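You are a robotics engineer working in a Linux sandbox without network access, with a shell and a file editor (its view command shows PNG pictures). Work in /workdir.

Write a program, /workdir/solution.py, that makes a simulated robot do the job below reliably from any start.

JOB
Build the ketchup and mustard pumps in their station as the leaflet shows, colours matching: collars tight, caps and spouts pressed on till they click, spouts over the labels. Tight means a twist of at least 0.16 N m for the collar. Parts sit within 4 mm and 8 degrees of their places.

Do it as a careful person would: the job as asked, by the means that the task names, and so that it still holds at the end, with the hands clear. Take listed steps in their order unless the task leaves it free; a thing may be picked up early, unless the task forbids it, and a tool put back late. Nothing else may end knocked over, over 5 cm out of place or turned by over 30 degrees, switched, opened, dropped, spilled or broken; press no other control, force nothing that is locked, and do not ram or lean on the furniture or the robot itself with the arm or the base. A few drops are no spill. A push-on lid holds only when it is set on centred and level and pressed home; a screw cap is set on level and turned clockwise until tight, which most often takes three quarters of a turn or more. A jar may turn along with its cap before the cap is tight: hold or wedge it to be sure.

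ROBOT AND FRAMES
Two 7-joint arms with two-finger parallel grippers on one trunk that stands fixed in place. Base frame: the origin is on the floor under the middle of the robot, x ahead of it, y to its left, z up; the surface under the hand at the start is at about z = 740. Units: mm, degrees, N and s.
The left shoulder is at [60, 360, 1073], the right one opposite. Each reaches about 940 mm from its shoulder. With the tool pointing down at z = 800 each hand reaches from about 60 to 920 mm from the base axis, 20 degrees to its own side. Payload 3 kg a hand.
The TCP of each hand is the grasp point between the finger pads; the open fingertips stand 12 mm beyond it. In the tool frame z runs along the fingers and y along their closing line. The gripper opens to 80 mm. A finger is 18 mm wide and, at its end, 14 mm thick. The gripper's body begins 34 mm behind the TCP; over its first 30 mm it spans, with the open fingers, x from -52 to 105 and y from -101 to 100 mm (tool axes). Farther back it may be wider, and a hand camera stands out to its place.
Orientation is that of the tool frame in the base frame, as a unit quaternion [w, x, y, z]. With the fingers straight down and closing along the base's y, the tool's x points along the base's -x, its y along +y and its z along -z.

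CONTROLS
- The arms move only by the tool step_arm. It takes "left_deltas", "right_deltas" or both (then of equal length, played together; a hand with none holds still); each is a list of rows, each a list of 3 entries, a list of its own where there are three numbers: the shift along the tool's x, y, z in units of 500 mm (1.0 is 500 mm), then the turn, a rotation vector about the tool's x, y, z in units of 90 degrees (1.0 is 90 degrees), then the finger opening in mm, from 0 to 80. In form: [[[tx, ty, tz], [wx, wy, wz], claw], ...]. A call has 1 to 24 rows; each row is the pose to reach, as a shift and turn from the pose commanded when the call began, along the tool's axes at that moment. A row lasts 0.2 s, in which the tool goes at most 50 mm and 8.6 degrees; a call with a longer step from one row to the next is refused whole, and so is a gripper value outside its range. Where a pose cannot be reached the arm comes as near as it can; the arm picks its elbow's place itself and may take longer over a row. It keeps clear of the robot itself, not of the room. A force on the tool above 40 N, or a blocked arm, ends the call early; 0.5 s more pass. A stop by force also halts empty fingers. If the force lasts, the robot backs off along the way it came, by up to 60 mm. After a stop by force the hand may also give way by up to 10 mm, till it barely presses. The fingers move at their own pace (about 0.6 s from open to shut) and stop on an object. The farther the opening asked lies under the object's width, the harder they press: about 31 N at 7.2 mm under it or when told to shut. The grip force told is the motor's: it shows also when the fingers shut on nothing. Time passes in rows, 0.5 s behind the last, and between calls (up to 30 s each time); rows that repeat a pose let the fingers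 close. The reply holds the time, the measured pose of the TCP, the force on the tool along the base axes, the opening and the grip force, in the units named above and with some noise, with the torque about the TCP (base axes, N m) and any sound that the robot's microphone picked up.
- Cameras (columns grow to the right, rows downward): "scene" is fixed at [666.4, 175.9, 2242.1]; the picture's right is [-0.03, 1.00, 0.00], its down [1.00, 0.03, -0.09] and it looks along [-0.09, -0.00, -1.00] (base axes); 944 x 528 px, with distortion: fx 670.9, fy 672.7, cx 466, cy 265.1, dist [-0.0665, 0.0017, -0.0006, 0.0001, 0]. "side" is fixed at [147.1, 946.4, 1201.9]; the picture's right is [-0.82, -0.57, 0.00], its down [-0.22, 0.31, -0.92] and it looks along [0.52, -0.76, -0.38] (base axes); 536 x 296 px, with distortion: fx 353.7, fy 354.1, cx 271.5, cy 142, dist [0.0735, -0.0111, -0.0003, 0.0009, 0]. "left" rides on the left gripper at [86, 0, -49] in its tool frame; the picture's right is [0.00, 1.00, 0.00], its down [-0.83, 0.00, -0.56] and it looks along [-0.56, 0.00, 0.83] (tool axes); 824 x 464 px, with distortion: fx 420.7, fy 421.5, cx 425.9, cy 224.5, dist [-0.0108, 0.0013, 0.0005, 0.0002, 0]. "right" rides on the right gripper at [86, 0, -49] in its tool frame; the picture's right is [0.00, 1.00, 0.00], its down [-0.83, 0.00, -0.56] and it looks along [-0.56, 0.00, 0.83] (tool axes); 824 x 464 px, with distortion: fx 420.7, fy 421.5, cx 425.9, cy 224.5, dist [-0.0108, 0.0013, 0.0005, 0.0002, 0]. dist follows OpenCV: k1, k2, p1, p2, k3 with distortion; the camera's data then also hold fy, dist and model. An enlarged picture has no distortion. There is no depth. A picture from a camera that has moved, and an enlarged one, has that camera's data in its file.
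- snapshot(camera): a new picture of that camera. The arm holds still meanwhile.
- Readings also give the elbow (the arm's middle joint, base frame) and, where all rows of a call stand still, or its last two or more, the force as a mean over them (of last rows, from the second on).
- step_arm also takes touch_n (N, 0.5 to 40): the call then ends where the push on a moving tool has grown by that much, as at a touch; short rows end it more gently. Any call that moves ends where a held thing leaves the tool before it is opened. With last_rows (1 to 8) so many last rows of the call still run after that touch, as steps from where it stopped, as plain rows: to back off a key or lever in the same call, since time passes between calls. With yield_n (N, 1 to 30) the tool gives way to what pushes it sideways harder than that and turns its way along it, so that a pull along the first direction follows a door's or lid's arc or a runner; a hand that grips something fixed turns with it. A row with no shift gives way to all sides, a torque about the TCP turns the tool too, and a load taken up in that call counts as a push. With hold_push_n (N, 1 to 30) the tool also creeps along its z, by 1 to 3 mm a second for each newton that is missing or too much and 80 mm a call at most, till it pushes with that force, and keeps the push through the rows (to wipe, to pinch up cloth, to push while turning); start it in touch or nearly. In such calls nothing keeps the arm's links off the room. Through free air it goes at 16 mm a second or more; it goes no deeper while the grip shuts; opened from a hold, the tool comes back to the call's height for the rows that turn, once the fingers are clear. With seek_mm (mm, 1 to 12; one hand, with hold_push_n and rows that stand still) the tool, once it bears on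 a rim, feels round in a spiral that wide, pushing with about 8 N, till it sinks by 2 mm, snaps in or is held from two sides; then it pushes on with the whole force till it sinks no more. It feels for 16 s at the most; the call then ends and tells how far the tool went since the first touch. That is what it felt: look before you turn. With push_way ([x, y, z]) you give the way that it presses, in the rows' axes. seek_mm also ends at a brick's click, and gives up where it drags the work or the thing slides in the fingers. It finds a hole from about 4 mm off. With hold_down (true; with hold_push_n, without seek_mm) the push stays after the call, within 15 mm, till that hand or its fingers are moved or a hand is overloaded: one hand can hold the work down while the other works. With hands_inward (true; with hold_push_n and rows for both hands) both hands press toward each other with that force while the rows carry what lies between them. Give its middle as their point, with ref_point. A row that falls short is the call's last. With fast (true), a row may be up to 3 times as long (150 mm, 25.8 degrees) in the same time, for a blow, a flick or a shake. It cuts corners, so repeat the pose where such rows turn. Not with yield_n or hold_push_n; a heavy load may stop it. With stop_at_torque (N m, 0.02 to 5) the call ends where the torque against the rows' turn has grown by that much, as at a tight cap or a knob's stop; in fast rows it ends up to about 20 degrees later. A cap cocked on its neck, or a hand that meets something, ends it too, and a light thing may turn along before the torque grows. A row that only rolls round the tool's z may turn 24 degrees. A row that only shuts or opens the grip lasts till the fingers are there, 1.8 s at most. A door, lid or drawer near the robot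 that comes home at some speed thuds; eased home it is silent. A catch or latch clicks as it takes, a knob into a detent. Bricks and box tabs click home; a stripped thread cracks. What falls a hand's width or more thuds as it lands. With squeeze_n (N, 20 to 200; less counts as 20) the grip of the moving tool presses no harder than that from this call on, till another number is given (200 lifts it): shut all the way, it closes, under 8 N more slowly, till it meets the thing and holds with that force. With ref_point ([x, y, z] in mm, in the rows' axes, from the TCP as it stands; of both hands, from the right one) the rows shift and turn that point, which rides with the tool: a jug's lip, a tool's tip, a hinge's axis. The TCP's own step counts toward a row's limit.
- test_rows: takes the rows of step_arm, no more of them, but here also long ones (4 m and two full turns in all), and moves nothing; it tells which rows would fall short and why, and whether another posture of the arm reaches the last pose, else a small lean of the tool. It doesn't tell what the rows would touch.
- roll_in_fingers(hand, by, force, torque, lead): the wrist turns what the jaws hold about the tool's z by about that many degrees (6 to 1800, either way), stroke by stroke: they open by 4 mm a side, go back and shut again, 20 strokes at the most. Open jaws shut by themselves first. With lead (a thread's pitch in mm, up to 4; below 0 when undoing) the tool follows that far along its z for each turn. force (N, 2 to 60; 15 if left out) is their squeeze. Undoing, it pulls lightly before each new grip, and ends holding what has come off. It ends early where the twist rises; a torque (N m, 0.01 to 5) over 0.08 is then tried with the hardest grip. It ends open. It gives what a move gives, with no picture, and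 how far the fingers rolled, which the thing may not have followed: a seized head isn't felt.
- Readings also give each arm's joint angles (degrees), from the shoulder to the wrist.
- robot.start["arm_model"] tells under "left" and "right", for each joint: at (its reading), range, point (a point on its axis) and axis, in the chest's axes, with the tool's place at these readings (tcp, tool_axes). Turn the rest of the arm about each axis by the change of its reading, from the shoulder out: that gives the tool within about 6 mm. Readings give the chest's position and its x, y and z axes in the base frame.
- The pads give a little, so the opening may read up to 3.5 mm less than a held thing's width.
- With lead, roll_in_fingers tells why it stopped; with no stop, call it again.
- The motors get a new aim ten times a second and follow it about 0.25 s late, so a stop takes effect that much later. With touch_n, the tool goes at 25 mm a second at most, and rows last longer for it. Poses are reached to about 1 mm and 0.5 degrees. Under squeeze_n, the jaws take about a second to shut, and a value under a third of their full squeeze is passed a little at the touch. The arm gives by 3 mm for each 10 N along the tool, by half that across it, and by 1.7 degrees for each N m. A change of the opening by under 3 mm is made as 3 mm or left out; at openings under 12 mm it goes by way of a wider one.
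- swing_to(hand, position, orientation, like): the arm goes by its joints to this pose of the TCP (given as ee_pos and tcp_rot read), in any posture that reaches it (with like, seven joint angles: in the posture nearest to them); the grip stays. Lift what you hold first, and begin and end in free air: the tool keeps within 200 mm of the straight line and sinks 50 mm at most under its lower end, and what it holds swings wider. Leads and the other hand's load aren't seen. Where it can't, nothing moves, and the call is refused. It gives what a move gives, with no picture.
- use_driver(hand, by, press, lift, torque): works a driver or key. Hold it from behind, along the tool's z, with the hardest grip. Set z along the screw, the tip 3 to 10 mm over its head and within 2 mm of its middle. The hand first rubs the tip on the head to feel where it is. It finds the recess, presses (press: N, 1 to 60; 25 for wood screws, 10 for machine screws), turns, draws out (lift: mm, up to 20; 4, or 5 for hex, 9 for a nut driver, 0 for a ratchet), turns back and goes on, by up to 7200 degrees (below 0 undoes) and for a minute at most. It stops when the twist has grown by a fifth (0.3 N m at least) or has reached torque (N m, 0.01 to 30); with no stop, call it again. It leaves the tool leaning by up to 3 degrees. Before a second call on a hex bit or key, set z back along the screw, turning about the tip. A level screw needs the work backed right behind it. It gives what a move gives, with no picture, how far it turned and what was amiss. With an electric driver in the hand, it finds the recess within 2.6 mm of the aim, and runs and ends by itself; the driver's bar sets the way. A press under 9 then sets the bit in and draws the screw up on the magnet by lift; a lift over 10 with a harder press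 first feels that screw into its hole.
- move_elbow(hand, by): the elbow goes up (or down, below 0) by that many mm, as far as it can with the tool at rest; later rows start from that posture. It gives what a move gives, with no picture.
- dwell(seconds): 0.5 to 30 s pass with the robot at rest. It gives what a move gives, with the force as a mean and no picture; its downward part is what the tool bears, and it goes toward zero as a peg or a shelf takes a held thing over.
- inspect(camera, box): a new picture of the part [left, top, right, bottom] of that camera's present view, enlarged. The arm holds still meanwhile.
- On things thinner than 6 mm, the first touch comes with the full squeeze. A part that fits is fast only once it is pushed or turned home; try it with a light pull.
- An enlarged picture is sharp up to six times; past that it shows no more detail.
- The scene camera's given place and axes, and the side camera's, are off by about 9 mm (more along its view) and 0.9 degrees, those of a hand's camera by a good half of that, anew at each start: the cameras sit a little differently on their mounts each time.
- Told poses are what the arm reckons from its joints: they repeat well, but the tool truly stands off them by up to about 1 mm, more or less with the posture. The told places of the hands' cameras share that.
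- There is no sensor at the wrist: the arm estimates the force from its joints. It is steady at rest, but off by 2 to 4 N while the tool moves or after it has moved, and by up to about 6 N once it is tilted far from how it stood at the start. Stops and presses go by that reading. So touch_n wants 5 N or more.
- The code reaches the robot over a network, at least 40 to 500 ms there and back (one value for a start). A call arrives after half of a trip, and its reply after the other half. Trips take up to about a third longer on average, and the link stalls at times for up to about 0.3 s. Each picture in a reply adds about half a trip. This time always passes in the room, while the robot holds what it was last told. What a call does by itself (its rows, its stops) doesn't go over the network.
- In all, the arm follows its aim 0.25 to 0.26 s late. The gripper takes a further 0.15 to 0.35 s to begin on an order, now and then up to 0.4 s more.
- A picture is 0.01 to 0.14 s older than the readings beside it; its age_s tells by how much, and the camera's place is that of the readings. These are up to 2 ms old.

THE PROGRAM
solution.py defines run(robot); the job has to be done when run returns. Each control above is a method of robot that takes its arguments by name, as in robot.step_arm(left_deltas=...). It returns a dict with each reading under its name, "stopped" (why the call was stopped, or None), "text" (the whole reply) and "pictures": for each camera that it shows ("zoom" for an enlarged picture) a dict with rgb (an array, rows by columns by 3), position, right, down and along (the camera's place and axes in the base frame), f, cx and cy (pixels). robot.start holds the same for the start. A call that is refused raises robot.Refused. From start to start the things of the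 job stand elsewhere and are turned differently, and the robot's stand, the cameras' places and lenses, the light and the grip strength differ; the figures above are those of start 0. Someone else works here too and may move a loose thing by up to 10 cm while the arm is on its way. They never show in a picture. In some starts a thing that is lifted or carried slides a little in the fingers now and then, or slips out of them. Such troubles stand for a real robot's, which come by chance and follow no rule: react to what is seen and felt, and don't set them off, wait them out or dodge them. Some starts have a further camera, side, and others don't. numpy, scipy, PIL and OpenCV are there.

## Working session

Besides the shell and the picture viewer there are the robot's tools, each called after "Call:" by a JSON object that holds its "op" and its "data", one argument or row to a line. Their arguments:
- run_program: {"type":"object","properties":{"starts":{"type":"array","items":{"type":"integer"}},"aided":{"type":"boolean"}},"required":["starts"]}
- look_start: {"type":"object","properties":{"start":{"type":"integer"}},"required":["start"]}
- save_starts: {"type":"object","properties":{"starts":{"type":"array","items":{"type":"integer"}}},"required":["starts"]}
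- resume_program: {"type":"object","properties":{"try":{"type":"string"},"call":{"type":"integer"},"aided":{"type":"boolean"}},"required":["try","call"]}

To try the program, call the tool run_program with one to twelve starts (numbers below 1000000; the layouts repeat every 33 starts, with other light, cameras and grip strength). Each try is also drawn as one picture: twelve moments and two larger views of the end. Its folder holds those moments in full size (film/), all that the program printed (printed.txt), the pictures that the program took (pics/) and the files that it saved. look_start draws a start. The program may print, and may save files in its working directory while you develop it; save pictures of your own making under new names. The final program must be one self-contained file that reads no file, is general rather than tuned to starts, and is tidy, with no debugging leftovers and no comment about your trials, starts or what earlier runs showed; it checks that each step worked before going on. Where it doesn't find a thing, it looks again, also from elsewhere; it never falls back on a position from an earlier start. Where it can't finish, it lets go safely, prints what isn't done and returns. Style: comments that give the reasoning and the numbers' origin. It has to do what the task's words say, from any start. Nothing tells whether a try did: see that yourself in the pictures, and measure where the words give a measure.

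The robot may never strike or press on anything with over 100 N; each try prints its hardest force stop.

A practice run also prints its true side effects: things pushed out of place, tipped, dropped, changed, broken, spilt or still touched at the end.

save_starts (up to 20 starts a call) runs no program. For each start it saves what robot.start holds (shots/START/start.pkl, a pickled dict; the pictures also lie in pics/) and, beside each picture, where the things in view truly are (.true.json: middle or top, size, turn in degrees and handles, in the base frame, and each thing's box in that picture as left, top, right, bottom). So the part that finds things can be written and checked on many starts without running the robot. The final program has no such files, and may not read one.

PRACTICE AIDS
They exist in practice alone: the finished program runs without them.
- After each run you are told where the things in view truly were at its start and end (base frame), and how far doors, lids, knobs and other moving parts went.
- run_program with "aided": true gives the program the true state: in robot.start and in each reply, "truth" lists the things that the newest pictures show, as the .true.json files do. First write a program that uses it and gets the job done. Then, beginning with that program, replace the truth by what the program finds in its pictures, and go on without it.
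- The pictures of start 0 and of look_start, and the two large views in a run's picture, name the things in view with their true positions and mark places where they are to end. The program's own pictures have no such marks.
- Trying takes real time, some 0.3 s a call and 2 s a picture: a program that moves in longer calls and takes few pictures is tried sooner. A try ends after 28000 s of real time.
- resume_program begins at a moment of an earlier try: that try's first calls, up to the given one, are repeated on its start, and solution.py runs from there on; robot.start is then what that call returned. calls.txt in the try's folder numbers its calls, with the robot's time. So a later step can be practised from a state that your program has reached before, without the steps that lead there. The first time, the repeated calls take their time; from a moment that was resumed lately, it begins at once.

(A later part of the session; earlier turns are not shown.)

Call:
{"op": "run_program", "data": {
  "starts": [6,10,11],
  "aided": true
}}

```text
start 6: the program ran to its end; ended at 398 s after 234 calls; force stops 0; side effects: none; picture: runs/026_start6/film.png
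truly, at the start (base frame, mm): sauce station middle [668.0, 136.0, 787.0], turned -91.0 degrees; pump body middle [682.0, 499.0, 807.0], turned -91.0 degrees; valve ball middle [706.0, 641.0, 747.0], turned -81.0 degrees; valve ball middle [649.0, 578.0, 747.0], turned -92.0 degrees; spring middle [537.0, 159.0, 775.0], turned 80.0 degrees; plunger middle [574.0, 465.0, 785.0], turned -147.0 degrees; pump body middle [720.0, -195.0, 807.0], turned -90.0 degrees; valve ball middle [467.0, -222.0, 747.0], turned -169.0 degrees; valve ball middle [544.0, 2.0, 747.0], turned 146.0 degrees; spring middle [809.0, 69.0, 775.0], turned -53.0 degrees; plunger middle [527.0, -167.0, 785.0], turned -145.0 degrees; collar middle [816.0, 305.0, 749.0], turned 4.0 degrees; plunger cap middle [564.0, 340.0, 759.0], turned 152.0 degrees; spout middle [526.0, 551.0, 760.0], turned 150.0 degrees; collar middle [505.0, -289.0, 749.0], turned -26.0 degrees; plunger cap middle [810.0, 9.0, 751.0], turned -54.0 degrees
truly, at the end (base frame, mm): sauce station middle [668.0, 136.0, 787.0], turned -91.0 degrees; pump body middle [669.0, 202.0, 806.0], turned -91.0 degrees; valve ball middle [706.0, 641.0, 747.0], turned -81.0 degrees; valve ball middle [649.0, 578.0, 747.0], turned -92.0 degrees; spring middle [537.0, 159.0, 775.0], turned 80.0 degrees; plunger middle [574.0, 465.0, 785.0], turned -147.0 degrees; pump body middle [668.0, 70.0, 806.0], turned -91.0 degrees; valve ball middle [467.0, -222.0, 747.0], turned -169.0 degrees; spring middle [809.0, 69.0, 775.0], turned -53.0 degrees; plunger middle [527.0, -167.0, 785.0], turned -145.0 degrees; collar middle [816.0, 305.0, 749.0], turned 4.0 degrees; plunger cap middle [564.0, 340.0, 759.0], turned 152.0 degrees; spout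 middle [526.0, 551.0, 760.0], turned 150.0 degrees; collar middle [505.0, -289.0, 749.0], turned -26.0 degrees; plunger cap middle [810.0, 9.0, 751.0], turned -54.0 degrees; spout middle [693.0, -330.0, 752.0], turned -64.0 degrees
red pump's barrel ball: the steel ball lies otherwise than it seemed from afar
red pump's barrel ball: no hand gets at the steel ball
red pump's barrel ball: the steel ball lies otherwise than it seemed from afar
yellow pump's barrel ball: no hand gets at the steel ball
yellow pump's barrel ball: the steel ball isn't where it was
yellow pump's barrel ball: no hand gets at the steel ball
yellow pump's barrel ball: no hand gets at the steel ball
yellow pump's barrel ball: the steel ball isn't where it was
yellow pump's barrel ball: no hand gets at the steel ball
yellow pump's barrel ball: the steel ball isn't where it was
yellow pump's barrel ball: no hand gets at the steel ball
Not done: yellow pump's barrel ball, red pump's spring, yellow pump's spring, red pump's plunger, yellow pump's plunger, red pump's collar, yellow pump's collar, red pump's cap, yellow pump's cap, red pump's outlet ball, yellow pump's outlet ball, red pump's spout, yellow pump's spout

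start 10: the program ran to its end; ended at 1314 s after 777 calls; force stops 0; side effects: none; picture: runs/026_start10/film.png
truly, at the start (base frame, mm): sauce station middle [644.0, 65.0, 787.0], turned -179.0 degrees; pump body middle [767.0, 476.0, 807.0], turned -85.0 degrees; valve ball middle [512.0, 271.0, 747.0], turned -39.0 degrees; valve ball middle [808.0, 252.0, 747.0], turned 83.0 degrees; spring middle [880.0, 399.0, 751.0], turned -86.0 degrees; plunger middle [677.0, 537.0, 785.0], turned -35.0 degrees; pump body middle [741.0, -297.0, 807.0], turned -98.0 degrees; valve ball middle [558.0, -309.0, 755.0], turned 167.0 degrees; valve ball middle [647.0, 165.0, 747.0], turned -107.0 degrees; spring middle [858.0, -226.0, 751.0], turned 81.0 degrees; plunger middle [733.0, -56.0, 777.0], turned 118.0 degrees; collar middle [655.0, 341.0, 757.0], turned 31.0 degrees; plunger cap middle [580.0, 216.0, 751.0], turned 49.0 degrees; spout middle [582.0, 492.0, 760.0], turned -2.0 degrees; collar middle [464.0, -6.0, 749.0], turned 32.0 degrees; plunger cap middle [611.0, -96.0, 756.0], turned 96.0 degrees
truly, at the end (base frame, mm): sauce station middle [644.0, 64.0, 787.0], turned -179.0 degrees; pump body middle [710.0, 65.0, 806.0], turned -178.0 degrees; valve ball middle [512.0, 271.0, 747.0], turned -39.0 degrees; valve ball middle [808.0, 252.0, 747.0], turned 83.0 degrees; spring middle [711.0, 48.0, 796.0], turned -36.0 degrees; plunger middle [710.0, 48.0, 869.0], turned -40.0 degrees; pump body middle [578.0, 63.0, 806.0], turned -178.0 degrees; valve ball middle [578.0, 47.0, 763.0], turned 9.0 degrees; spring middle [579.0, 47.0, 796.0], turned 111.0 degrees; plunger middle [578.0, 47.0, 869.0], turned 43.0 degrees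; collar middle [710.0, 49.0, 853.0], turned 42.0 degrees; plunger cap middle [710.0, 48.0, 906.0], turned 103.0 degrees; spout middle [582.0, 492.0, 760.0], turned -2.0 degrees; collar middle [578.0, 47.0, 853.0], turned 138.0 degrees; plunger cap middle [578.0, 47.0, 906.0], turned 9.0 degrees; spout middle [500.0, -179.0, 753.0], turned -97.0 degrees
red pump's barrel ball: no hand gets at the steel ball
red pump's barrel ball: the steel ball isn't where it was
red pump's barrel ball: the steel ball isn't where it was
yellow pump's barrel ball: the steel ball isn't where it was
yellow pump's barrel ball: the steel ball lies otherwise than it seemed from afar
red pump's cap: the left arm fell short
yellow pump's cap: the right arm fell short
red pump's outlet ball: the steel ball isn't where it was
red pump's outlet ball: the steel ball isn't where it was
red pump's outlet ball: the steel ball isn't where it was
red pump's outlet ball: the steel ball isn't where it was
red pump's outlet ball: the steel ball isn't where it was
red pump's outlet ball: the steel ball isn't where it was
red pump's outlet ball: the steel ball isn't where it was
red pump's outlet ball: the steel ball isn't where it was
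Not done: red pump's outlet ball, yellow pump's outlet ball, red pump's spout, yellow pump's spout

start 11: the program ran to its end; ended at 1156 s after 672 calls; force stops 0; side effects: sp knob yellow is still touched; picture: runs/026_start11/film.png
truly, at the start (base frame, mm): sauce station middle [653.0, 59.0, 787.0], turned -13.0 degrees; pump body middle [611.0, 555.0, 779.0], turned -4.0 degrees; valve ball middle [776.0, 205.0, 747.0], turned -107.0 degrees; valve ball middle [826.0, 402.0, 747.0], turned 164.0 degrees; spring middle [707.0, 193.0, 775.0], turned 177.0 degrees; plunger middle [676.0, 211.0, 749.0], turned -170.0 degrees; pump body middle [720.0, -245.0, 807.0], turned -90.0 degrees; valve ball middle [479.0, -261.0, 747.0], turned 50.0 degrees; valve ball middle [810.0, -224.0, 747.0], turned -138.0 degrees; spring middle [737.0, -53.0, 775.0], turned 23.0 degrees; plunger middle [558.0, -191.0, 785.0], turned 172.0 degrees; collar middle [526.0, 220.0, 749.0], turned -55.0 degrees; plunger cap middle [644.0, 212.0, 751.0], turned -86.0 degrees; spout middle [491.0, 473.0, 754.0], turned -31.0 degrees; collar middle [551.0, -268.0, 757.0], turned -42.0 degrees; plunger cap middle [602.0, -70.0, 758.0], turned -125.0 degrees
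truly, at the end (base frame, mm): sauce station middle [653.0, 59.0, 787.0], turned -13.0 degrees; pump body middle [589.0, 75.0, 806.0], turned -13.0 degrees; valve ball middle [776.0, 205.0, 747.0], turned -107.0 degrees; valve ball middle [826.0, 402.0, 747.0], turned 164.0 degrees; spring middle [592.0, 91.0, 796.0], turned -87.0 degrees; plunger middle [593.0, 90.0, 869.0], turned -111.0 degrees; pump body middle [717.0, 45.0, 806.0], turned -14.0 degrees; plunger middle [721.0, 61.0, 869.0], turned 173.0 degrees; collar middle [593.0, 90.0, 853.0], turned -30.0 degrees; plunger cap middle [593.0, 90.0, 906.0], turned -4.0 degrees; spout middle [491.0, 473.0, 754.0], turned -31.0 degrees; collar middle [721.0, 60.0, 853.0], turned -40.0 degrees; plunger cap middle [338.0, -400.0, 1117.0], turned 174.0 degrees; spout middle [495.0, -132.0, 757.0], turned 97.0 degrees
red pump's barrel ball: the steel ball isn't where it was
red pump's barrel ball: the steel ball isn't where it was
red pump's barrel ball: the steel ball lies otherwise than it seemed from afar
red pump's plunger: the red plunger isn't where it was
yellow pump's collar: the right hand got no hold of the yellow collar
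yellow pump's collar: the yellow collar isn't where it was
red pump's cap: the left arm fell short
yellow pump's cap: the yellow cap lies otherwise than it seemed from afar
yellow pump's cap: the yellow pump isn't where it was
yellow pump's cap: the yellow pump isn't where it was
yellow pump's cap: the yellow pump isn't where it was
yellow pump's cap: the yellow pump isn't where it was
yellow pump's cap: the yellow pump isn't where it was
yellow pump's cap: the yellow cap didn't go in
yellow pump's cap: the yellow pump isn't where it was
Not done: yellow pump's cap, red pump's outlet ball, yellow pump's outlet ball, red pump's spout, yellow pump's spout
```

```bash
cd /workdir; grep -vE "(swing_to|dwell|step_arm)" runs/026_start10/log.txt | cut -c1-220 | head -170
```

```text
[79 94s] found red body [766.3 475.5 840.1] [ -0.8  -0.2 100. ] 0.92 ERR [-0.4 -0.5 -0.4] tilt 0/0 yaw -85/-85.0
[79 94s] found yellow body [ 740.9 -296.7  840.4] [ -1.1   0.2 100. ] 0.97 ERR [ 0.2  0.2 -0.1] tilt 1/0 yaw -98/-98.0
[79 94s] found red cap [579.1 216.  740.4] [ 4.4 -1.8 99.9] 0.93 ERR [-0.4 -0.2  0.3] tilt 3/0
[79 94s] found red collar [654.6 340.6 747.8] [ 7.9  6.1 99.5] 0.94 ERR [ 0.3  0.2 -0.2] tilt 6/0
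[79 94s] found red spout [555.4 468.  769.4] [ 92.9  -7.4 -36.3] 0.88 ERR [-1.1 -0.4 -0.3] tilt 111/111 yaw -2/-2.0
[79 94s] found red plunger [676.2 536.6 750.1] [ -1.1  -0.4 100. ] 0.83 ERR [-1.2 -0.6  2.6] tilt 1/0
[79 94s] found yellow collar [464.3  -5.8 740.5] [ -1.4   1.5 100. ] 0.95 ERR [0.2 0.3 0.5] tilt 1/0
[79 94s] found yellow cap [610.5 -98.8 745.9] [ 4.2 30.3 95.2] 0.95 ERR [-0.1  0.6  0.4] tilt 18/20
[79 94s] found yellow plunger [733.5 -55.6 741.7] [ -0.2  -0.1 100. ] 0.9 ERR [0.5 0.3 2.2] tilt 0/0
[79 94s] found yellow spout [ 474.6 -155.   761.5] [ -0.5 -92.1 -38.9] 0.85 ERR [ -82.1 -671.2   -7.2] tilt 113/111 yaw -98/-2.0
[79 94s] found steel spring [ 859.8 -226.   750.1] [-98.8  15.6  -0.3] 0.7 ERR [ 1.8  0.  -0.9] tilt 90/90
[79 94s] found steel spring [881.1 399.3 751.4] [99.6  8.8  0.4] 0.58 ERR [1.1 0.3 0.4] tilt 90/90
[79 94s] found steel ball [511.3 271.2 747. ] [  0.   0. 100.] 0.5 ERR [-0.7  0.2  0. ] tilt 0/0
[79 94s] found steel ball [807.1 252.  747. ] [  0.   0. 100.] 0.48 ERR [-0.9  0.   0. ] tilt 0/0
[79 94s] found steel ball [823.9 527.8 755. ] [  0.   0. 100.] 0.45 ERR [ 15.9 275.8   8. ] tilt 0/0
[79 94s] found steel ball [ 557.9 -308.5  755. ] [  0.   0. 100.] 0.44 ERR [-0.1  0.5  0. ] tilt 0/0
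[79 94s] PICK red body left cost 0.4 lean 0 rel 0 [ 0.  17.  16.5] 0.8
[83 129s] measured red body [766.3 476.  840.5] 0.85 moved 0.7 1.0 ERR [-0.2 -0.3 -0. ] tilt 1/0 yaw -85/-85.0
[86 132s] measured red body [767.  476.  840.1] 0.93 moved 0.8 0.3 ERR [-0.  -0.2 -0.4] tilt 0/0 yaw -85/-85.0
[94 145s] held red body 0.82 change [-1.   0.  -0.5] [-0.3  0.2  0.1] before ERR [0.8 0.3 0.7] tilt 0/0 yaw -179/-179.0 after ERR [-0.1  0.4  0.3] tilt 0/0 yaw -179/-179.0
[96 151s] excess -0.5
[103 158s] PLACED red body  ERR [ 0.7 -0.6  0.5] tilt 0/0 yaw -179/-179.0
[103 158s] PICK yellow body right cost 0.6 lean 0 rel 0 [ 0.  17.  16.5] 0.8
[107 165s] measured yellow body [ 741.1 -297.   841. ] 0.86 moved 0.6 0.7 ERR [0.1 0.4 0.5] tilt 1/0 yaw -98/-98.0
[110 167s] measured yellow body [ 741.  -296.8  840.8] 0.93 moved 0.4 0.3 ERR [0.1 0.4 0.3] tilt 0/0 yaw -98/-98.0
[118 181s] held yellow body 0.74 change [-0.5 -0.  -0.2] [-0.1  0.4  0.2] before ERR [0.4 0.3 0.5] tilt 0/0 yaw -179/-179.0 after ERR [0.1 0.3 0.3] tilt 0/0 yaw -179/-179.0
[120 187s] excess 0.1
[127 193s] PLACED yellow body  ERR [ 0.7 -0.4  0.5] tilt 0/0 yaw -179/-179.0
[127 193s] PRINT red pump's barrel ball: no hand gets at the steel ball
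[127 193s] PICK steel ball left cost 0.8 lean 0 rel 0 [0.  0.  7.5] 0.8
[132 209s] measured steel ball [510.5 269.8 747. ] 0.21 moved 1.7 90.0 ERR [-1.5 -1.2  0. ] tilt 0/0
[132 209s] PRINT red pump's barrel ball: the steel ball isn't where it was
[135 212s] PICK steel ball left cost 0.8 lean 0 rel 0 [0.  0.  7.5] 0.8
[139 218s] measured steel ball [807.4 249.9 747. ] 0.21 moved 2.2 90.0 ERR [-0.6 -2.1  0. ] tilt 0/0
[139 218s] PRINT red pump's barrel ball: the steel ball isn't where it was
[142 222s] PICK steel ball right cost 1.1 lean 0 rel 0 [0.  0.  7.5] 0.8
[146 226s] measured steel ball [ 558.8 -308.9  755. ] 0.32 moved 1.0 90.0 ERR [0.8 0.1 0. ] tilt 0/0
[149 229s] measured steel ball [ 558.8 -308.9  755. ] 0.66 moved 1.0 90.0 ERR [0.8 0.1 0. ] tilt 0/0
[157 244s] pump red [708.8  66.9 840.3] 0.89 moved [-0.9  0.5  0.3] 0.0 ERR [-0.2 -0.1  0.8] tilt 0/0 yaw -179/-179.0
[160 247s] pump red [709.   67.  840.1] 0.93 moved [ 0.2  0.1 -0.2] 0.0 ERR [-0.   0.   0.6] tilt 0/0 yaw -179/-179.0
[162 249s] excess 0.0
[169 256s] PLACED steel ball heard: thud ERR [ 0.4 -0.9  0.1] tilt 0/71
[188 282s] found steel ball [511.4 271.3 747. ] [  0.   0. 100.] 0.43 ERR [-0.6  0.3  0. ] tilt 0/0
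[188 282s] found steel ball [649.9 162.  747. ] [  0.   0. 100.] 0.42 ERR [ 2.9 -3.   0. ] tilt 0/0
[188 282s] found steel ball [587.5 126.  842. ] [  0.   0. 100.] 0.26 ERR [-59.5 -39.   95. ] tilt 0/0
[188 282s] PICK steel ball left cost 1.6 lean 18 rel 18 [2.9 0.  8.8] 0.8
[192 293s] measured steel ball [587.3 119.  842. ] 0.0 moved 7.0 90.0 ERR [-59.7 -46.   95. ] tilt 0/0
[192 293s] PRINT yellow pump's barrel ball: the steel ball isn't where it was
[194 295s] PICK steel ball left cost 1.6 lean 30 rel 30 [-1.   0.   9.2] 0.8
[198 303s] measured steel ball [647.5 163.8 747. ] 0.37 moved 3.0 90.0 ERR [ 0.5 -1.2  0. ] tilt 0/0
[201 306s] measured steel ball [647.4 163.9 747. ] 0.73 moved 3.1 90.0 ERR [ 0.4 -1.1  0. ] tilt 0/0
[201 306s] PRINT yellow pump's barrel ball: the steel ball lies otherwise than it seemed from afar
[204 310s] PICK steel ball left cost 1.4 lean 30 rel 30 [-0.  -1.   9.2] 0.8
[208 313s] measured steel ball [647.2 163.9 747. ] 0.37 moved 0.1 0.0 ERR [ 0.2 -1.1  0. ] tilt 0/0
[211 316s] measured steel ball [647.2 163.9 747. ] 0.7 moved 0.1 0.0 ERR [ 0.2 -1.1  0. ] tilt 0/0
[218 327s] pump yellow [576.9  63.2 840.4] 0.88 moved [-0.1 -0.9  0.4] 0.0 ERR [-0.1 -0.8  0.9] tilt 0/0 yaw -179/-179.0
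[221 330s] pump yellow [576.9  63.5 840.2] 0.93 moved [-0.   0.3 -0.2] 0.0 ERR [-0.1 -0.5  0.7] tilt 0/0 yaw -179/-179.0
[223 332s] excess 0.4
[230 338s] PLACED steel ball heard: thud ERR [ 0.3 -1.4  0.2] tilt 0/130
[230 338s] PICK steel spring left cost 6.3 lean 15 rel 105 [-0.  -3.9  9.1] 0.8
[234 347s] measured steel spring [880.1 399.6 750.9] 0.8 moved 1.1 1.0 ERR [ 0.1  0.6 -0.1] tilt 89/90
[237 349s] measured steel spring [878.4 399.5 753. ] 0.8 moved 3.2 1.4 ERR [-1.6  0.5  2. ] tilt 90/90
[243 357s] held steel spring 0.49 change [ 1.7 -0.1 -1.7] [-0.  -3.2 -0.4] before ERR [ 1.3  1.1 -2.6] tilt 90/90 after ERR [ 3.   1.  -4.3] tilt 87/90
[243 357s] HANDOVER steel spring rel 15 [ 0.   0.  30.5]
[248 372s] measured steel spring [ 628.7    2.5 1033.5] 0.32 moved 3.6 1.5 ERR [ 2.7  0.5 -0.5] tilt 67/68
[251 375s] measured steel spring [ 630.7   -0.4 1039.4] 0.46 moved 8.1 6.4 ERR [ 4.7 -2.4  5.4] tilt 73/68
[263 395s] held steel spring 0.08 change [-0.6 -0.  -0.4] [ 0.1 -1.3 -0.1] before ERR [ 6.9  0.2 -4. ] tilt 0/6 after ERR [ 6.3  0.2 -4.4] tilt 1/6
[263 395s] pump red [708.7  67.2 840.4] 0.82 moved [-0.2  0.7  0.1] 0.1 ERR [-0.3  0.2  0.9] tilt 0/0 yaw -179/-179.0
[266 398s] pump red [708.7  67.3 840.2] 0.89 moved [ 0.   0.1 -0.3] 0.0 ERR [-0.3  0.3  0.7] tilt 0/0 yaw -179/-179.0
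[269 402s] excess 30.7
[270 418s] excess after seek -22.4
[277 425s] PLACED steel spring  ERR [-2.9  0.3  1.1] tilt 0/0
[277 425s] PICK steel spring right cost 6.4 lean 0 rel 90 [-0.  -7.5 15.7] 0.8
[281 431s] measured steel spring [ 861.1 -226.1  748. ] 0.82 moved 2.5 1.1 ERR [ 3.1 -0.1 -3. ] tilt 89/90
[284 433s] measured steel spring [ 856.9 -225.4  751.7] 0.79 moved 3.2 1.8 ERR [-1.1  0.6  0.7] tilt 92/90
[290 442s] held steel spring 0.5 change [ 1.7 -0.  -2. ] [0.  6.5 0.5] before ERR [ 1.8  0.3 -0.6] tilt 92/90 after ERR [ 3.5  0.3 -2.6] tilt 86/90
[290 442s] HANDOVER steel spring rel 180 [ -0.    0.  -14.2]
[295 453s] measured steel spring [ 618.9   19.4 1043.3] 0.37 moved 2.6 1.5 ERR [ 0.9  1.4 -1.7] tilt 128/54
[298 456s] measured steel spring [ 618.    19.4 1044.1] 0.48 moved 2.1 2.7 ERR [ 0.   1.4 -0.9] tilt 127/54
[307 470s] held steel spring 0.46 change [-0.2 -0.  -1.3] [ 0.5  1.2 -0. ] before ERR [0.2 0.7 0.3] tilt 0/1 after ERR [ 0.   0.7 -1. ] tilt 1/1
[307 470s] pump yellow [576.8  63.3 840.5] 0.89 moved [ 0.1 -1.2  0.4] 0.0 ERR [-0.2 -0.7  1. ] tilt 0/0 yaw -179/-179.0
[310 473s] pump yellow [576.9  63.5 840.4] 0.94 moved [ 0.1  0.2 -0.1] 0.1 ERR [-0.1 -0.5  0.9] tilt 0/0 yaw -179/-179.0
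[312 476s] excess -0.2
[319 482s] PLACED steel spring  ERR [-0.7  0.5  1.4] tilt 0/0
[319 482s] PICK red plunger left cost 0.1 lean 0 rel 0 [ 0.   0.  53.2] 0.8
[323 489s] measured red plunger [677.7 536.9 748.4] 0.81 moved 2.7 2.5 ERR [-0.7 -0.1  0.9] tilt 2/0
[326 491s] measured red plunger [677.9 536.7 747.7] 0.9 moved 3.3 2.2 ERR [-0.4 -0.2  0.2] tilt 2/0
[333 503s] held red plunger 0.74 change [-0.7  0.   0.4] [-0.1 -2.3 -0.2] before ERR [ 0.7  0.1 -0.1] tilt 0/0 after ERR [-0.3  0.1  0.4] tilt 3/0
[333 503s] pump red [710.1  66.1 840.4] 0.89 moved [ 1.2 -0.3 -0. ] 0.2 ERR [0.1 0.2 0.9] tilt 0/0 yaw -179/-179.0
[336 505s] pump red [710.3  66.2 840. ] 0.94 moved [ 0.3  0.  -0.4] 0.0 ERR [0.3 0.2 0.5] tilt 0/0 yaw -179/-179.0
[339 510s] excess -0.7
[346 516s] PLACED red plunger  ERR [1.7 0.1 0.5] tilt 0/0
[346 516s] PICK yellow plunger right cost 0.4 lean 0 rel 0 [ 0.   0.  60.7] 0.8
[351 526s] measured yellow plunger [733.6 -54.5 742. ] 0.82 moved 1.2 2.4 ERR [0.2 0.2 2.5] tilt 2/0
[354 528s] measured yellow plunger [733.5 -55.5 740.6] 0.89 moved 1.1 1.5 ERR [ 0.3 -0.2  1.1] tilt 1/0
[361 539s] held yellow plunger 0.77 change [-0.7  0.1  1.2] [-0.  -4.1 -0.2] before ERR [ 1.   0.8 -0.5] tilt 0/0 after ERR [-0.2  0.8  0.7] tilt 4/0
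[361 539s] pump yellow [577.9  62.5 840.3] 0.85 moved [-0.5 -1.   0.3] 0.1 ERR [-0.1  0.6  0.8] tilt 0/0 yaw -179/-179.0
[364 542s] pump yellow [577.4  62.6 840.5] 0.93 moved [-0.5  0.1  0.2] 0.0 ERR [-0.6  0.7  1. ] tilt 0/0 yaw -179/-179.0
[367 546s] excess -1.4
[374 552s] PLACED yellow plunger  ERR [ 0.8 -0.4  1. ] tilt 0/0
[374 552s] PICK red collar left cost 1.0 lean 0 rel 0 [ 0.  0. 23.] 0.8
[379 561s] measured red collar [656.6 341.4 744.8] 0.84 moved 3.2 2.7 ERR [ 1.6  0.3 -3.2] tilt 1/0
[382 564s] measured red collar [656.3 341.2 745.8] 0.91 moved 2.3 3.5 ERR [ 1.1  0.3 -2.2] tilt 2/0
[389 573s] held red collar 0.57 change [-1.1 -0.1 -0.6] [0.6 1.7 0.3] before ERR [-0.5  0.8  2.8] tilt 0/0 after ERR [-1.6  0.7  2.2] tilt 2/0
[389 573s] pump red [708.8  65.3 840.5] 0.89 moved [-0.6 -0.5 -0.1] 0.0 ERR [-0.2  0.3  1. ] tilt 0/0 yaw -179/-179.0
[392 576s] pump red [709.   65.3 840. ] 0.93 moved [ 0.2  0.  -0.4] 0.0 ERR [-0.   0.4  0.5] tilt 0/0 yaw -179/-179.0
[394 580s] excess -0.4
[401 586s] PLACED red collar  ERR [ 0.4 -0.7 -0. ] tilt 0/0
[401 586s] SCREW right 60 lean 45 [-0.7  1.2 18.2] 3.0
[406 600s] pump red [709.5  65.6 839.6] 0.89 moved [ 0.6  0.3 -0.4] 0.1 ERR [0.5 0.7 0.1] tilt 0/0 yaw -179/-179.0
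[409 603s] pump red [709.4  65.5 839.5] 0.94 moved [-0.1 -0.1 -0.2] 0.1 ERR [ 0.4  0.6 -0. ] tilt 0/0 yaw -179/-179.0
[412 613s] turned 60 60 0
[416 625s] turned 60 120 0
[420 636s] turned 60 180 0
[424 649s] turned 60 240 0
[428 662s] turned 60 300 0
[432 674s] turned 60 360 0
[436 685s] turned 59 419 0
[440 696s] turned 60 479 0
[444 708s] turned 60 539 0
[448 719s] turned 59 598 0
[452 730s] turned 60 658 0
[456 742s] turned 60 718 0
[460 754s] turned 60 778 0
[464 765s] turned 60 838 0
[468 776s] turned 60 898 0
[472 787s] turned 60 958 0
[476 798s] turned 60 1017 0
[480 810s] turned 60 1077 0
[484 817s] turned 5 1082 1
[488 823s] turned 5 1087 2
[494 829s] SCREWED ERR [ 0.8 -1.5 -0.5] tilt 0/0
[494 829s] PICK yellow collar left cost 1.3 lean 15 rel 15 [-1.7 -1.  22.7] 0.8
[499 839s] measured yellow collar [464.7  -6.7 740. ] 0.87 moved 1.2 2.7 ERR [ 1.  -0.5  0. ] tilt 2/0
[502 841s] measured yellow collar [464.5  -6.8 738.9] 0.92 moved 2.0 3.0 ERR [ 0.8 -0.7 -1.1] tilt 2/0
[509 852s] held yellow collar 0.8 change [-0.9 -0.   1.9] [ 0.   1.6 -0.6] before ERR [-1.5 -0.2  0.2] tilt 0/0 after ERR [-2.4 -0.2  2.1] tilt 2/0
[509 852s] pump yellow [577.   61.9 840. ] 0.89 moved [-0.4 -0.7  0.5] 0.2 ERR [ 0.  -0.1  0.5] tilt 0/0 yaw -179/-179.0
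[512 854s] pump yellow [577.   62.  840.3] 0.92 moved [-0.1  0.1  0.3] 0.0 ERR [-0.   0.1  0.9] tilt 0/0 yaw -179/-179.0
[514 858s] excess 0.2
[521 864s] PLACED yellow collar  ERR [ 0.3 -1.   0.3] tilt 0/0
[521 864s] SCREW right 80 lean 45 [-0.7  1.2 18.2] 2.5
[526 877s] pump yellow [577.2  62.4 840. ] 0.88 moved [ 0.2  0.4 -0.4] 0.0 ERR [0.2 0.4 0.5] tilt 0/0 yaw -179/-179.0
[529 879s] pump yellow [577.2  62.5 839.9] 0.94 moved [-0.   0.1 -0.1] 0.0 ERR [0.2 0.5 0.4] tilt 0/0 yaw -179/-179.0
[532 890s] turned 80 80 0
[536 902s] turned 80 160 0
[540 915s] turned 80 240 0
[544 927s] turned 80 320 0
[548 938s] turned 80 400 0
[552 951s] turned 80 480 0
[556 963s] turned 80 560 0
[560 976s] turned 80 640 0
[564 988s] turned 80 720 0
[568 1000s] turned 80 799 0
[572 1012s] turned 80 879 0
[576 1024s] turned 80 959 0
[580 1036s] turned 80 1039 0
[584 1046s] turned 32 1071 1
[588 1052s] turned 2 1073 2
[594 1058s] SCREWED ERR [-0.5 -1.5 -0.2] tilt 0/0
[594 1058s] PICK red cap left cost 0.0 lean 0 rel 0 [ 0.  0. 13.] 0.8
[599 1066s] measured red cap [580.3 215.6 739.5] 0.85 moved 1.1 2.7 ERR [ 0.1 -0.1 -0.6] tilt 2/0
[602 1068s] measured red cap [580.  215.9 739.4] 0.92 moved 1.1 1.7 ERR [ 0.1 -0.1 -0.6] tilt 0/0
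[609 1080s] held red cap 0.58 change [0.1 0.  0.1] [0.  0.2 0. ] before ERR [-1.4  0.5  0.2] tilt 0/0 after ERR [-1.3  0.5  0.4] tilt 0/0
[609 1080s] pump red [708.8  66.  840.1] 0.89 moved [-0.4  1.1  0.1] 0.5 ERR [-0.2  0.   0.6] tilt 0/0 yaw -178/-179.0
[612 1083s] pump red [708.9  66.1 839.7] 0.94 moved [ 0.1  0.1 -0.3] 0.0 ERR [-0.1  0.1  0.2] tilt 0/0 yaw -178/-179.0
[615 1087s] excess 1.0
[616 1089s] excess after press -0.4
[618 1093s] PRINT red pump's cap: the left arm fell short
[621 1096s] PICK yellow cap right cost 0.5 lean 18 rel 0 [ 0.  0. 13.] 0.8
[626 1104s] measured yellow cap [610.8 -98.8 747. ] 0.87 moved 1.1 5.1 ERR [ 0.1 -0.2  1.7] tilt 13/20
```

View /workdir/runs/026_start10/film.png

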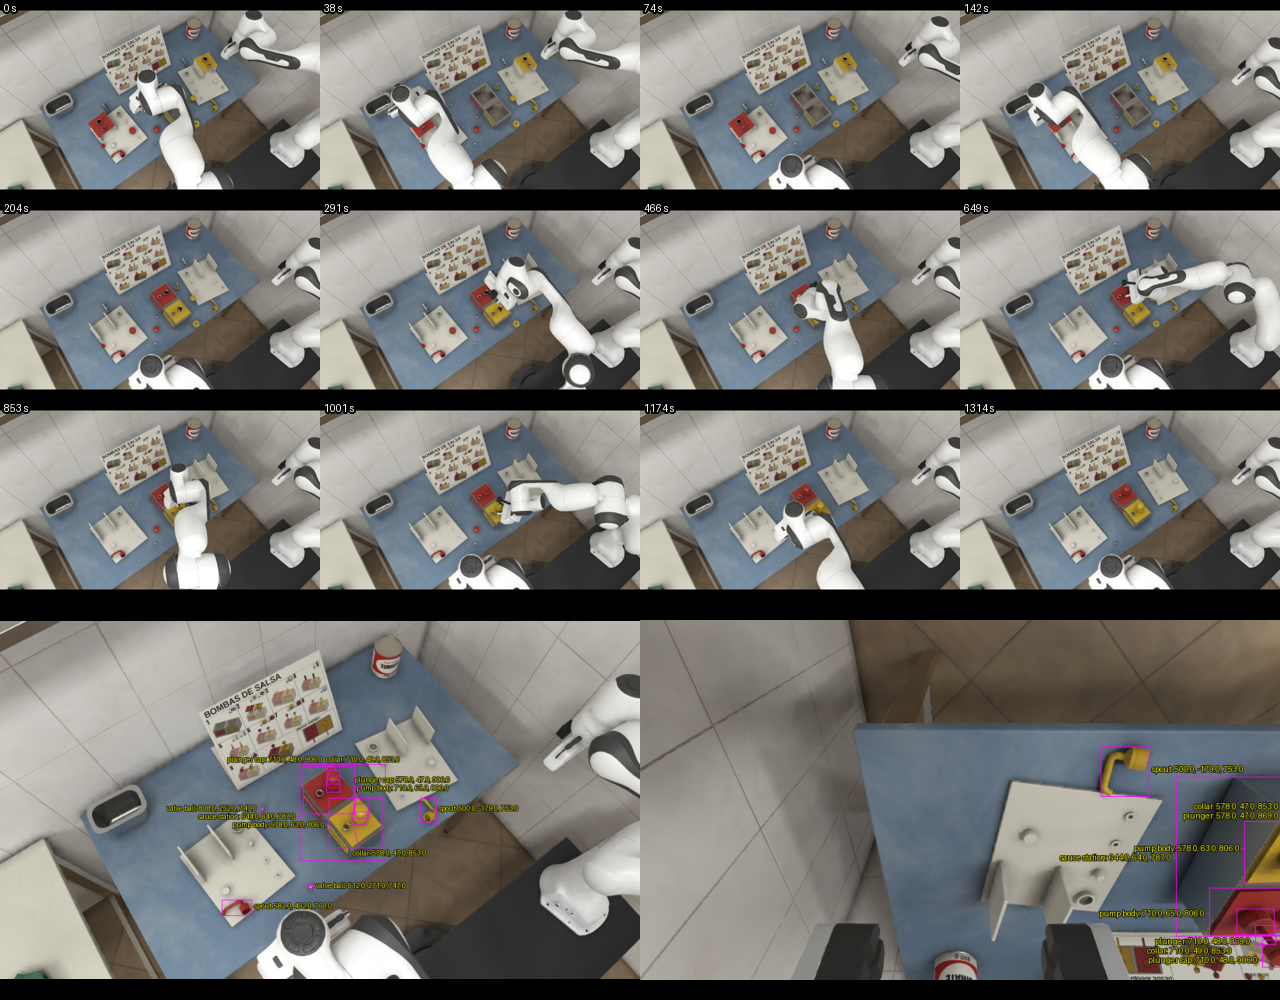

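```bash
cd /workdir; tail -qn1 runs/026_*/log.txt; grep -vE "(swing_to|dwell|step_arm)" runs/026_start10/log.txt | cut -c1-200 | tail -n +171 | head -50; sed -n '/^\[61[2-9] /p' runs/026_start10/log.txt | cut -c1-250
```

```text
[777 1314s] real 2552 s, cpu 97 s, rss 264 MB
[672 1156s] real 2334 s, cpu 80 s, rss 267 MB
[234 398s] real 738 s, cpu 120 s, rss 275 MB
[629 1107s] measured yellow cap [610.6 -99.6 746.1] 0.93 moved 0.8 6.5 ERR [0.1 0.6 0.2] tilt 22/20
[636 1118s] held yellow cap 0.69 change [-0.6  0.1 -0.1] [-0.1 -1.7 -0. ] before ERR [ 1.3  0.  -1.7] tilt 0/3 after ERR [ 0.7  0.1 -1.9] tilt 2/3
[636 1118s] pump yellow [577.6  62.6 840. ] 0.85 moved [0.6 0.1 0.3] 0.1 ERR [ 0.6 -0.3  0.5] tilt 0/0 yaw -178/-178.0
[639 1121s] pump yellow [576.9  62.7 840.2] 0.92 moved [-0.6  0.1  0.1] 0.2 ERR [-0.1 -0.2  0.7] tilt 0/0 yaw -178/-178.0
[642 1125s] excess 2.2
[643 1127s] excess after press -0.2
[645 1131s] PRINT yellow pump's cap: the right arm fell short
[648 1134s] PICK steel ball left cost 0.9 lean 0 rel 0 [0.  0.  7.5] 0.8
[653 1141s] measured steel ball [515.2 270.3 747. ] 0.23 moved 4.0 90.0 ERR [ 3.2 -0.7  0. ] tilt 0/0
[653 1141s] PRINT red pump's outlet ball: the steel ball isn't where it was
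[674 1168s] found steel ball [511.9 271.6 747. ] [  0.   0. 100.] 0.42 ERR [-0.1  0.6  0. ] tilt 0/0
[674 1168s] found steel ball [439.8  88.7 747. ] [  0.   0. 100.] 0.23 ERR [-138.2   41.7  -16. ] tilt 0/112
[674 1168s] PICK steel ball left cost 0.9 lean 0 rel 0 [0.  0.  7.5] 0.8
[678 1177s] measured steel ball [514.9 270.  747. ] 0.21 moved 3.4 90.0 ERR [ 2.9 -1.   0. ] tilt 0/0
[678 1177s] PRINT red pump's outlet ball: the steel ball isn't where it was
[681 1180s] PICK steel ball left cost 0.9 lean 0 rel 0 [0.  0.  7.5] 0.8
[685 1185s] measured steel ball [433.8  91.9 747. ] 0.11 moved 6.8 90.0 ERR [-144.2   44.9  -16. ] tilt 0/112
[685 1185s] PRINT red pump's outlet ball: the steel ball isn't where it was
[706 1211s] found steel ball [510.9 271.  747. ] [  0.   0. 100.] 0.4 ERR [-1.1 -0.   0. ] tilt 0/0
[706 1211s] found steel ball [714.5 130.2 842. ] [  0.   0. 100.] 0.21 ERR [ 4.5 81.2 79. ] tilt 0/75
[706 1211s] PICK steel ball left cost 0.9 lean 0 rel 0 [0.  0.  7.5] 0.8
[710 1220s] measured steel ball [512.6 269.4 747. ] 0.22 moved 2.4 90.0 ERR [ 0.6 -1.6  0. ] tilt 0/0
[710 1220s] PRINT red pump's outlet ball: the steel ball isn't where it was
[713 1224s] PICK steel ball left cost 1.5 lean 6 rel 6 [ 4.7 -0.   8. ] 0.8
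[717 1229s] measured steel ball [717.9 128.5 842. ] 0.2 moved 3.8 90.0 ERR [ 7.9 79.5 79. ] tilt 0/75
[717 1229s] PRINT red pump's outlet ball: the steel ball isn't where it was
[737 1256s] found steel ball [511.6 271.5 747. ] [  0.   0. 100.] 0.4 ERR [-0.4  0.5  0. ] tilt 0/0
[737 1256s] found steel ball [555.  451.7 755. ] [  0.   0. 100.] 0.25 ERR [ 43.  180.7   8. ] tilt 0/0
[737 1256s] PICK steel ball left cost 1.6 lean 6 rel 6 [-5.4  3.1  6.9] 0.8
[741 1263s] measured steel ball [548.6 445.8 755. ] 0.07 moved 8.7 90.0 ERR [ 36.6 174.8   8. ] tilt 0/0
[741 1263s] PRINT red pump's outlet ball: the steel ball isn't where it was
[744 1266s] PICK steel ball left cost 0.9 lean 0 rel 0 [0.  0.  7.5] 0.8
[748 1273s] measured steel ball [515.5 270.2 747. ] 0.22 moved 4.1 90.0 ERR [ 3.5 -0.8  0. ] tilt 0/0
[748 1273s] PRINT red pump's outlet ball: the steel ball isn't where it was
[769 1300s] found steel ball [511.8 271.6 747. ] [  0.   0. 100.] 0.4 ERR [-0.2  0.6  0. ] tilt 0/0
[769 1300s] found steel ball [554.2 450.9 755. ] [  0.   0. 100.] 0.27 ERR [ 42.2 179.9   8. ] tilt 0/0
[769 1300s] PICK steel ball left cost 1.4 lean 0 rel 0 [-4.8  2.7  7.5] 0.8
[773 1306s] measured steel ball [549.2 444.  755. ] 0.05 moved 8.5 90.0 ERR [ 37.2 173.    8. ] tilt 0/0
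[773 1306s] PRINT red pump's outlet ball: the steel ball isn't where it was
[777 1314s] PRINT Not done: red pump's outlet ball, yellow pump's outlet ball, red pump's spout, yellow pump's spout
[777 1314s] real 2552 s, cpu 97 s, rss 264 MB
[612 1083s] pump red [708.9  66.1 839.7] 0.94 moved [ 0.1  0.1 -0.3] 0.0 ERR [-0.1  0.1  0.2] tilt 0/0 yaw -178/-179.0
[613 1084s] left step_arm [709.3  49.9 925.1] F [2.5 0.6 0.7] M [ 5. 23.  6.] gap 34.5 
[614 1086s] left step_arm [709.5  49.1 909.1] F [-0.1  0.5  1.5] M [ -5. -17.  -6.] gap 34.5 stopped in row 1 (left hand): the force on the tool changed by as much as was asked; the commanded pose now lies on the row's line, as far along as the tool 
[615 1087s] left step_arm [709.2  48.9 908.9] F [1.4 1.6 7.6] M [-1. -3. -3.] gap 34.5 
[615 1087s] excess 1.0
[616 1089s] left step_arm [710.8  48.8 907.5] F [-4.1  5.5 29.5] M [12.  1. -4.] gap 34.5  heard: snap
[616 1089s] excess after press -0.4
[617 1092s] left step_arm [711.4  48.3 907.7] F [-0.5  0.1  0.3] M [-4. -7.  9.] gap 42.6 
[618 1093s] left step_arm [708.1  48.9 944.1] F [ 1.1  0.  -2. ] M [ -3.   6. -18.] gap 42.6 
[618 1093s] PRINT red pump's cap: the left arm fell short
[619 1094s] left step_arm [708.2  48.7 944.4] F [ 0.6  0.3 -1.9] M [ -8.   2. -14.] gap 42.6 
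```

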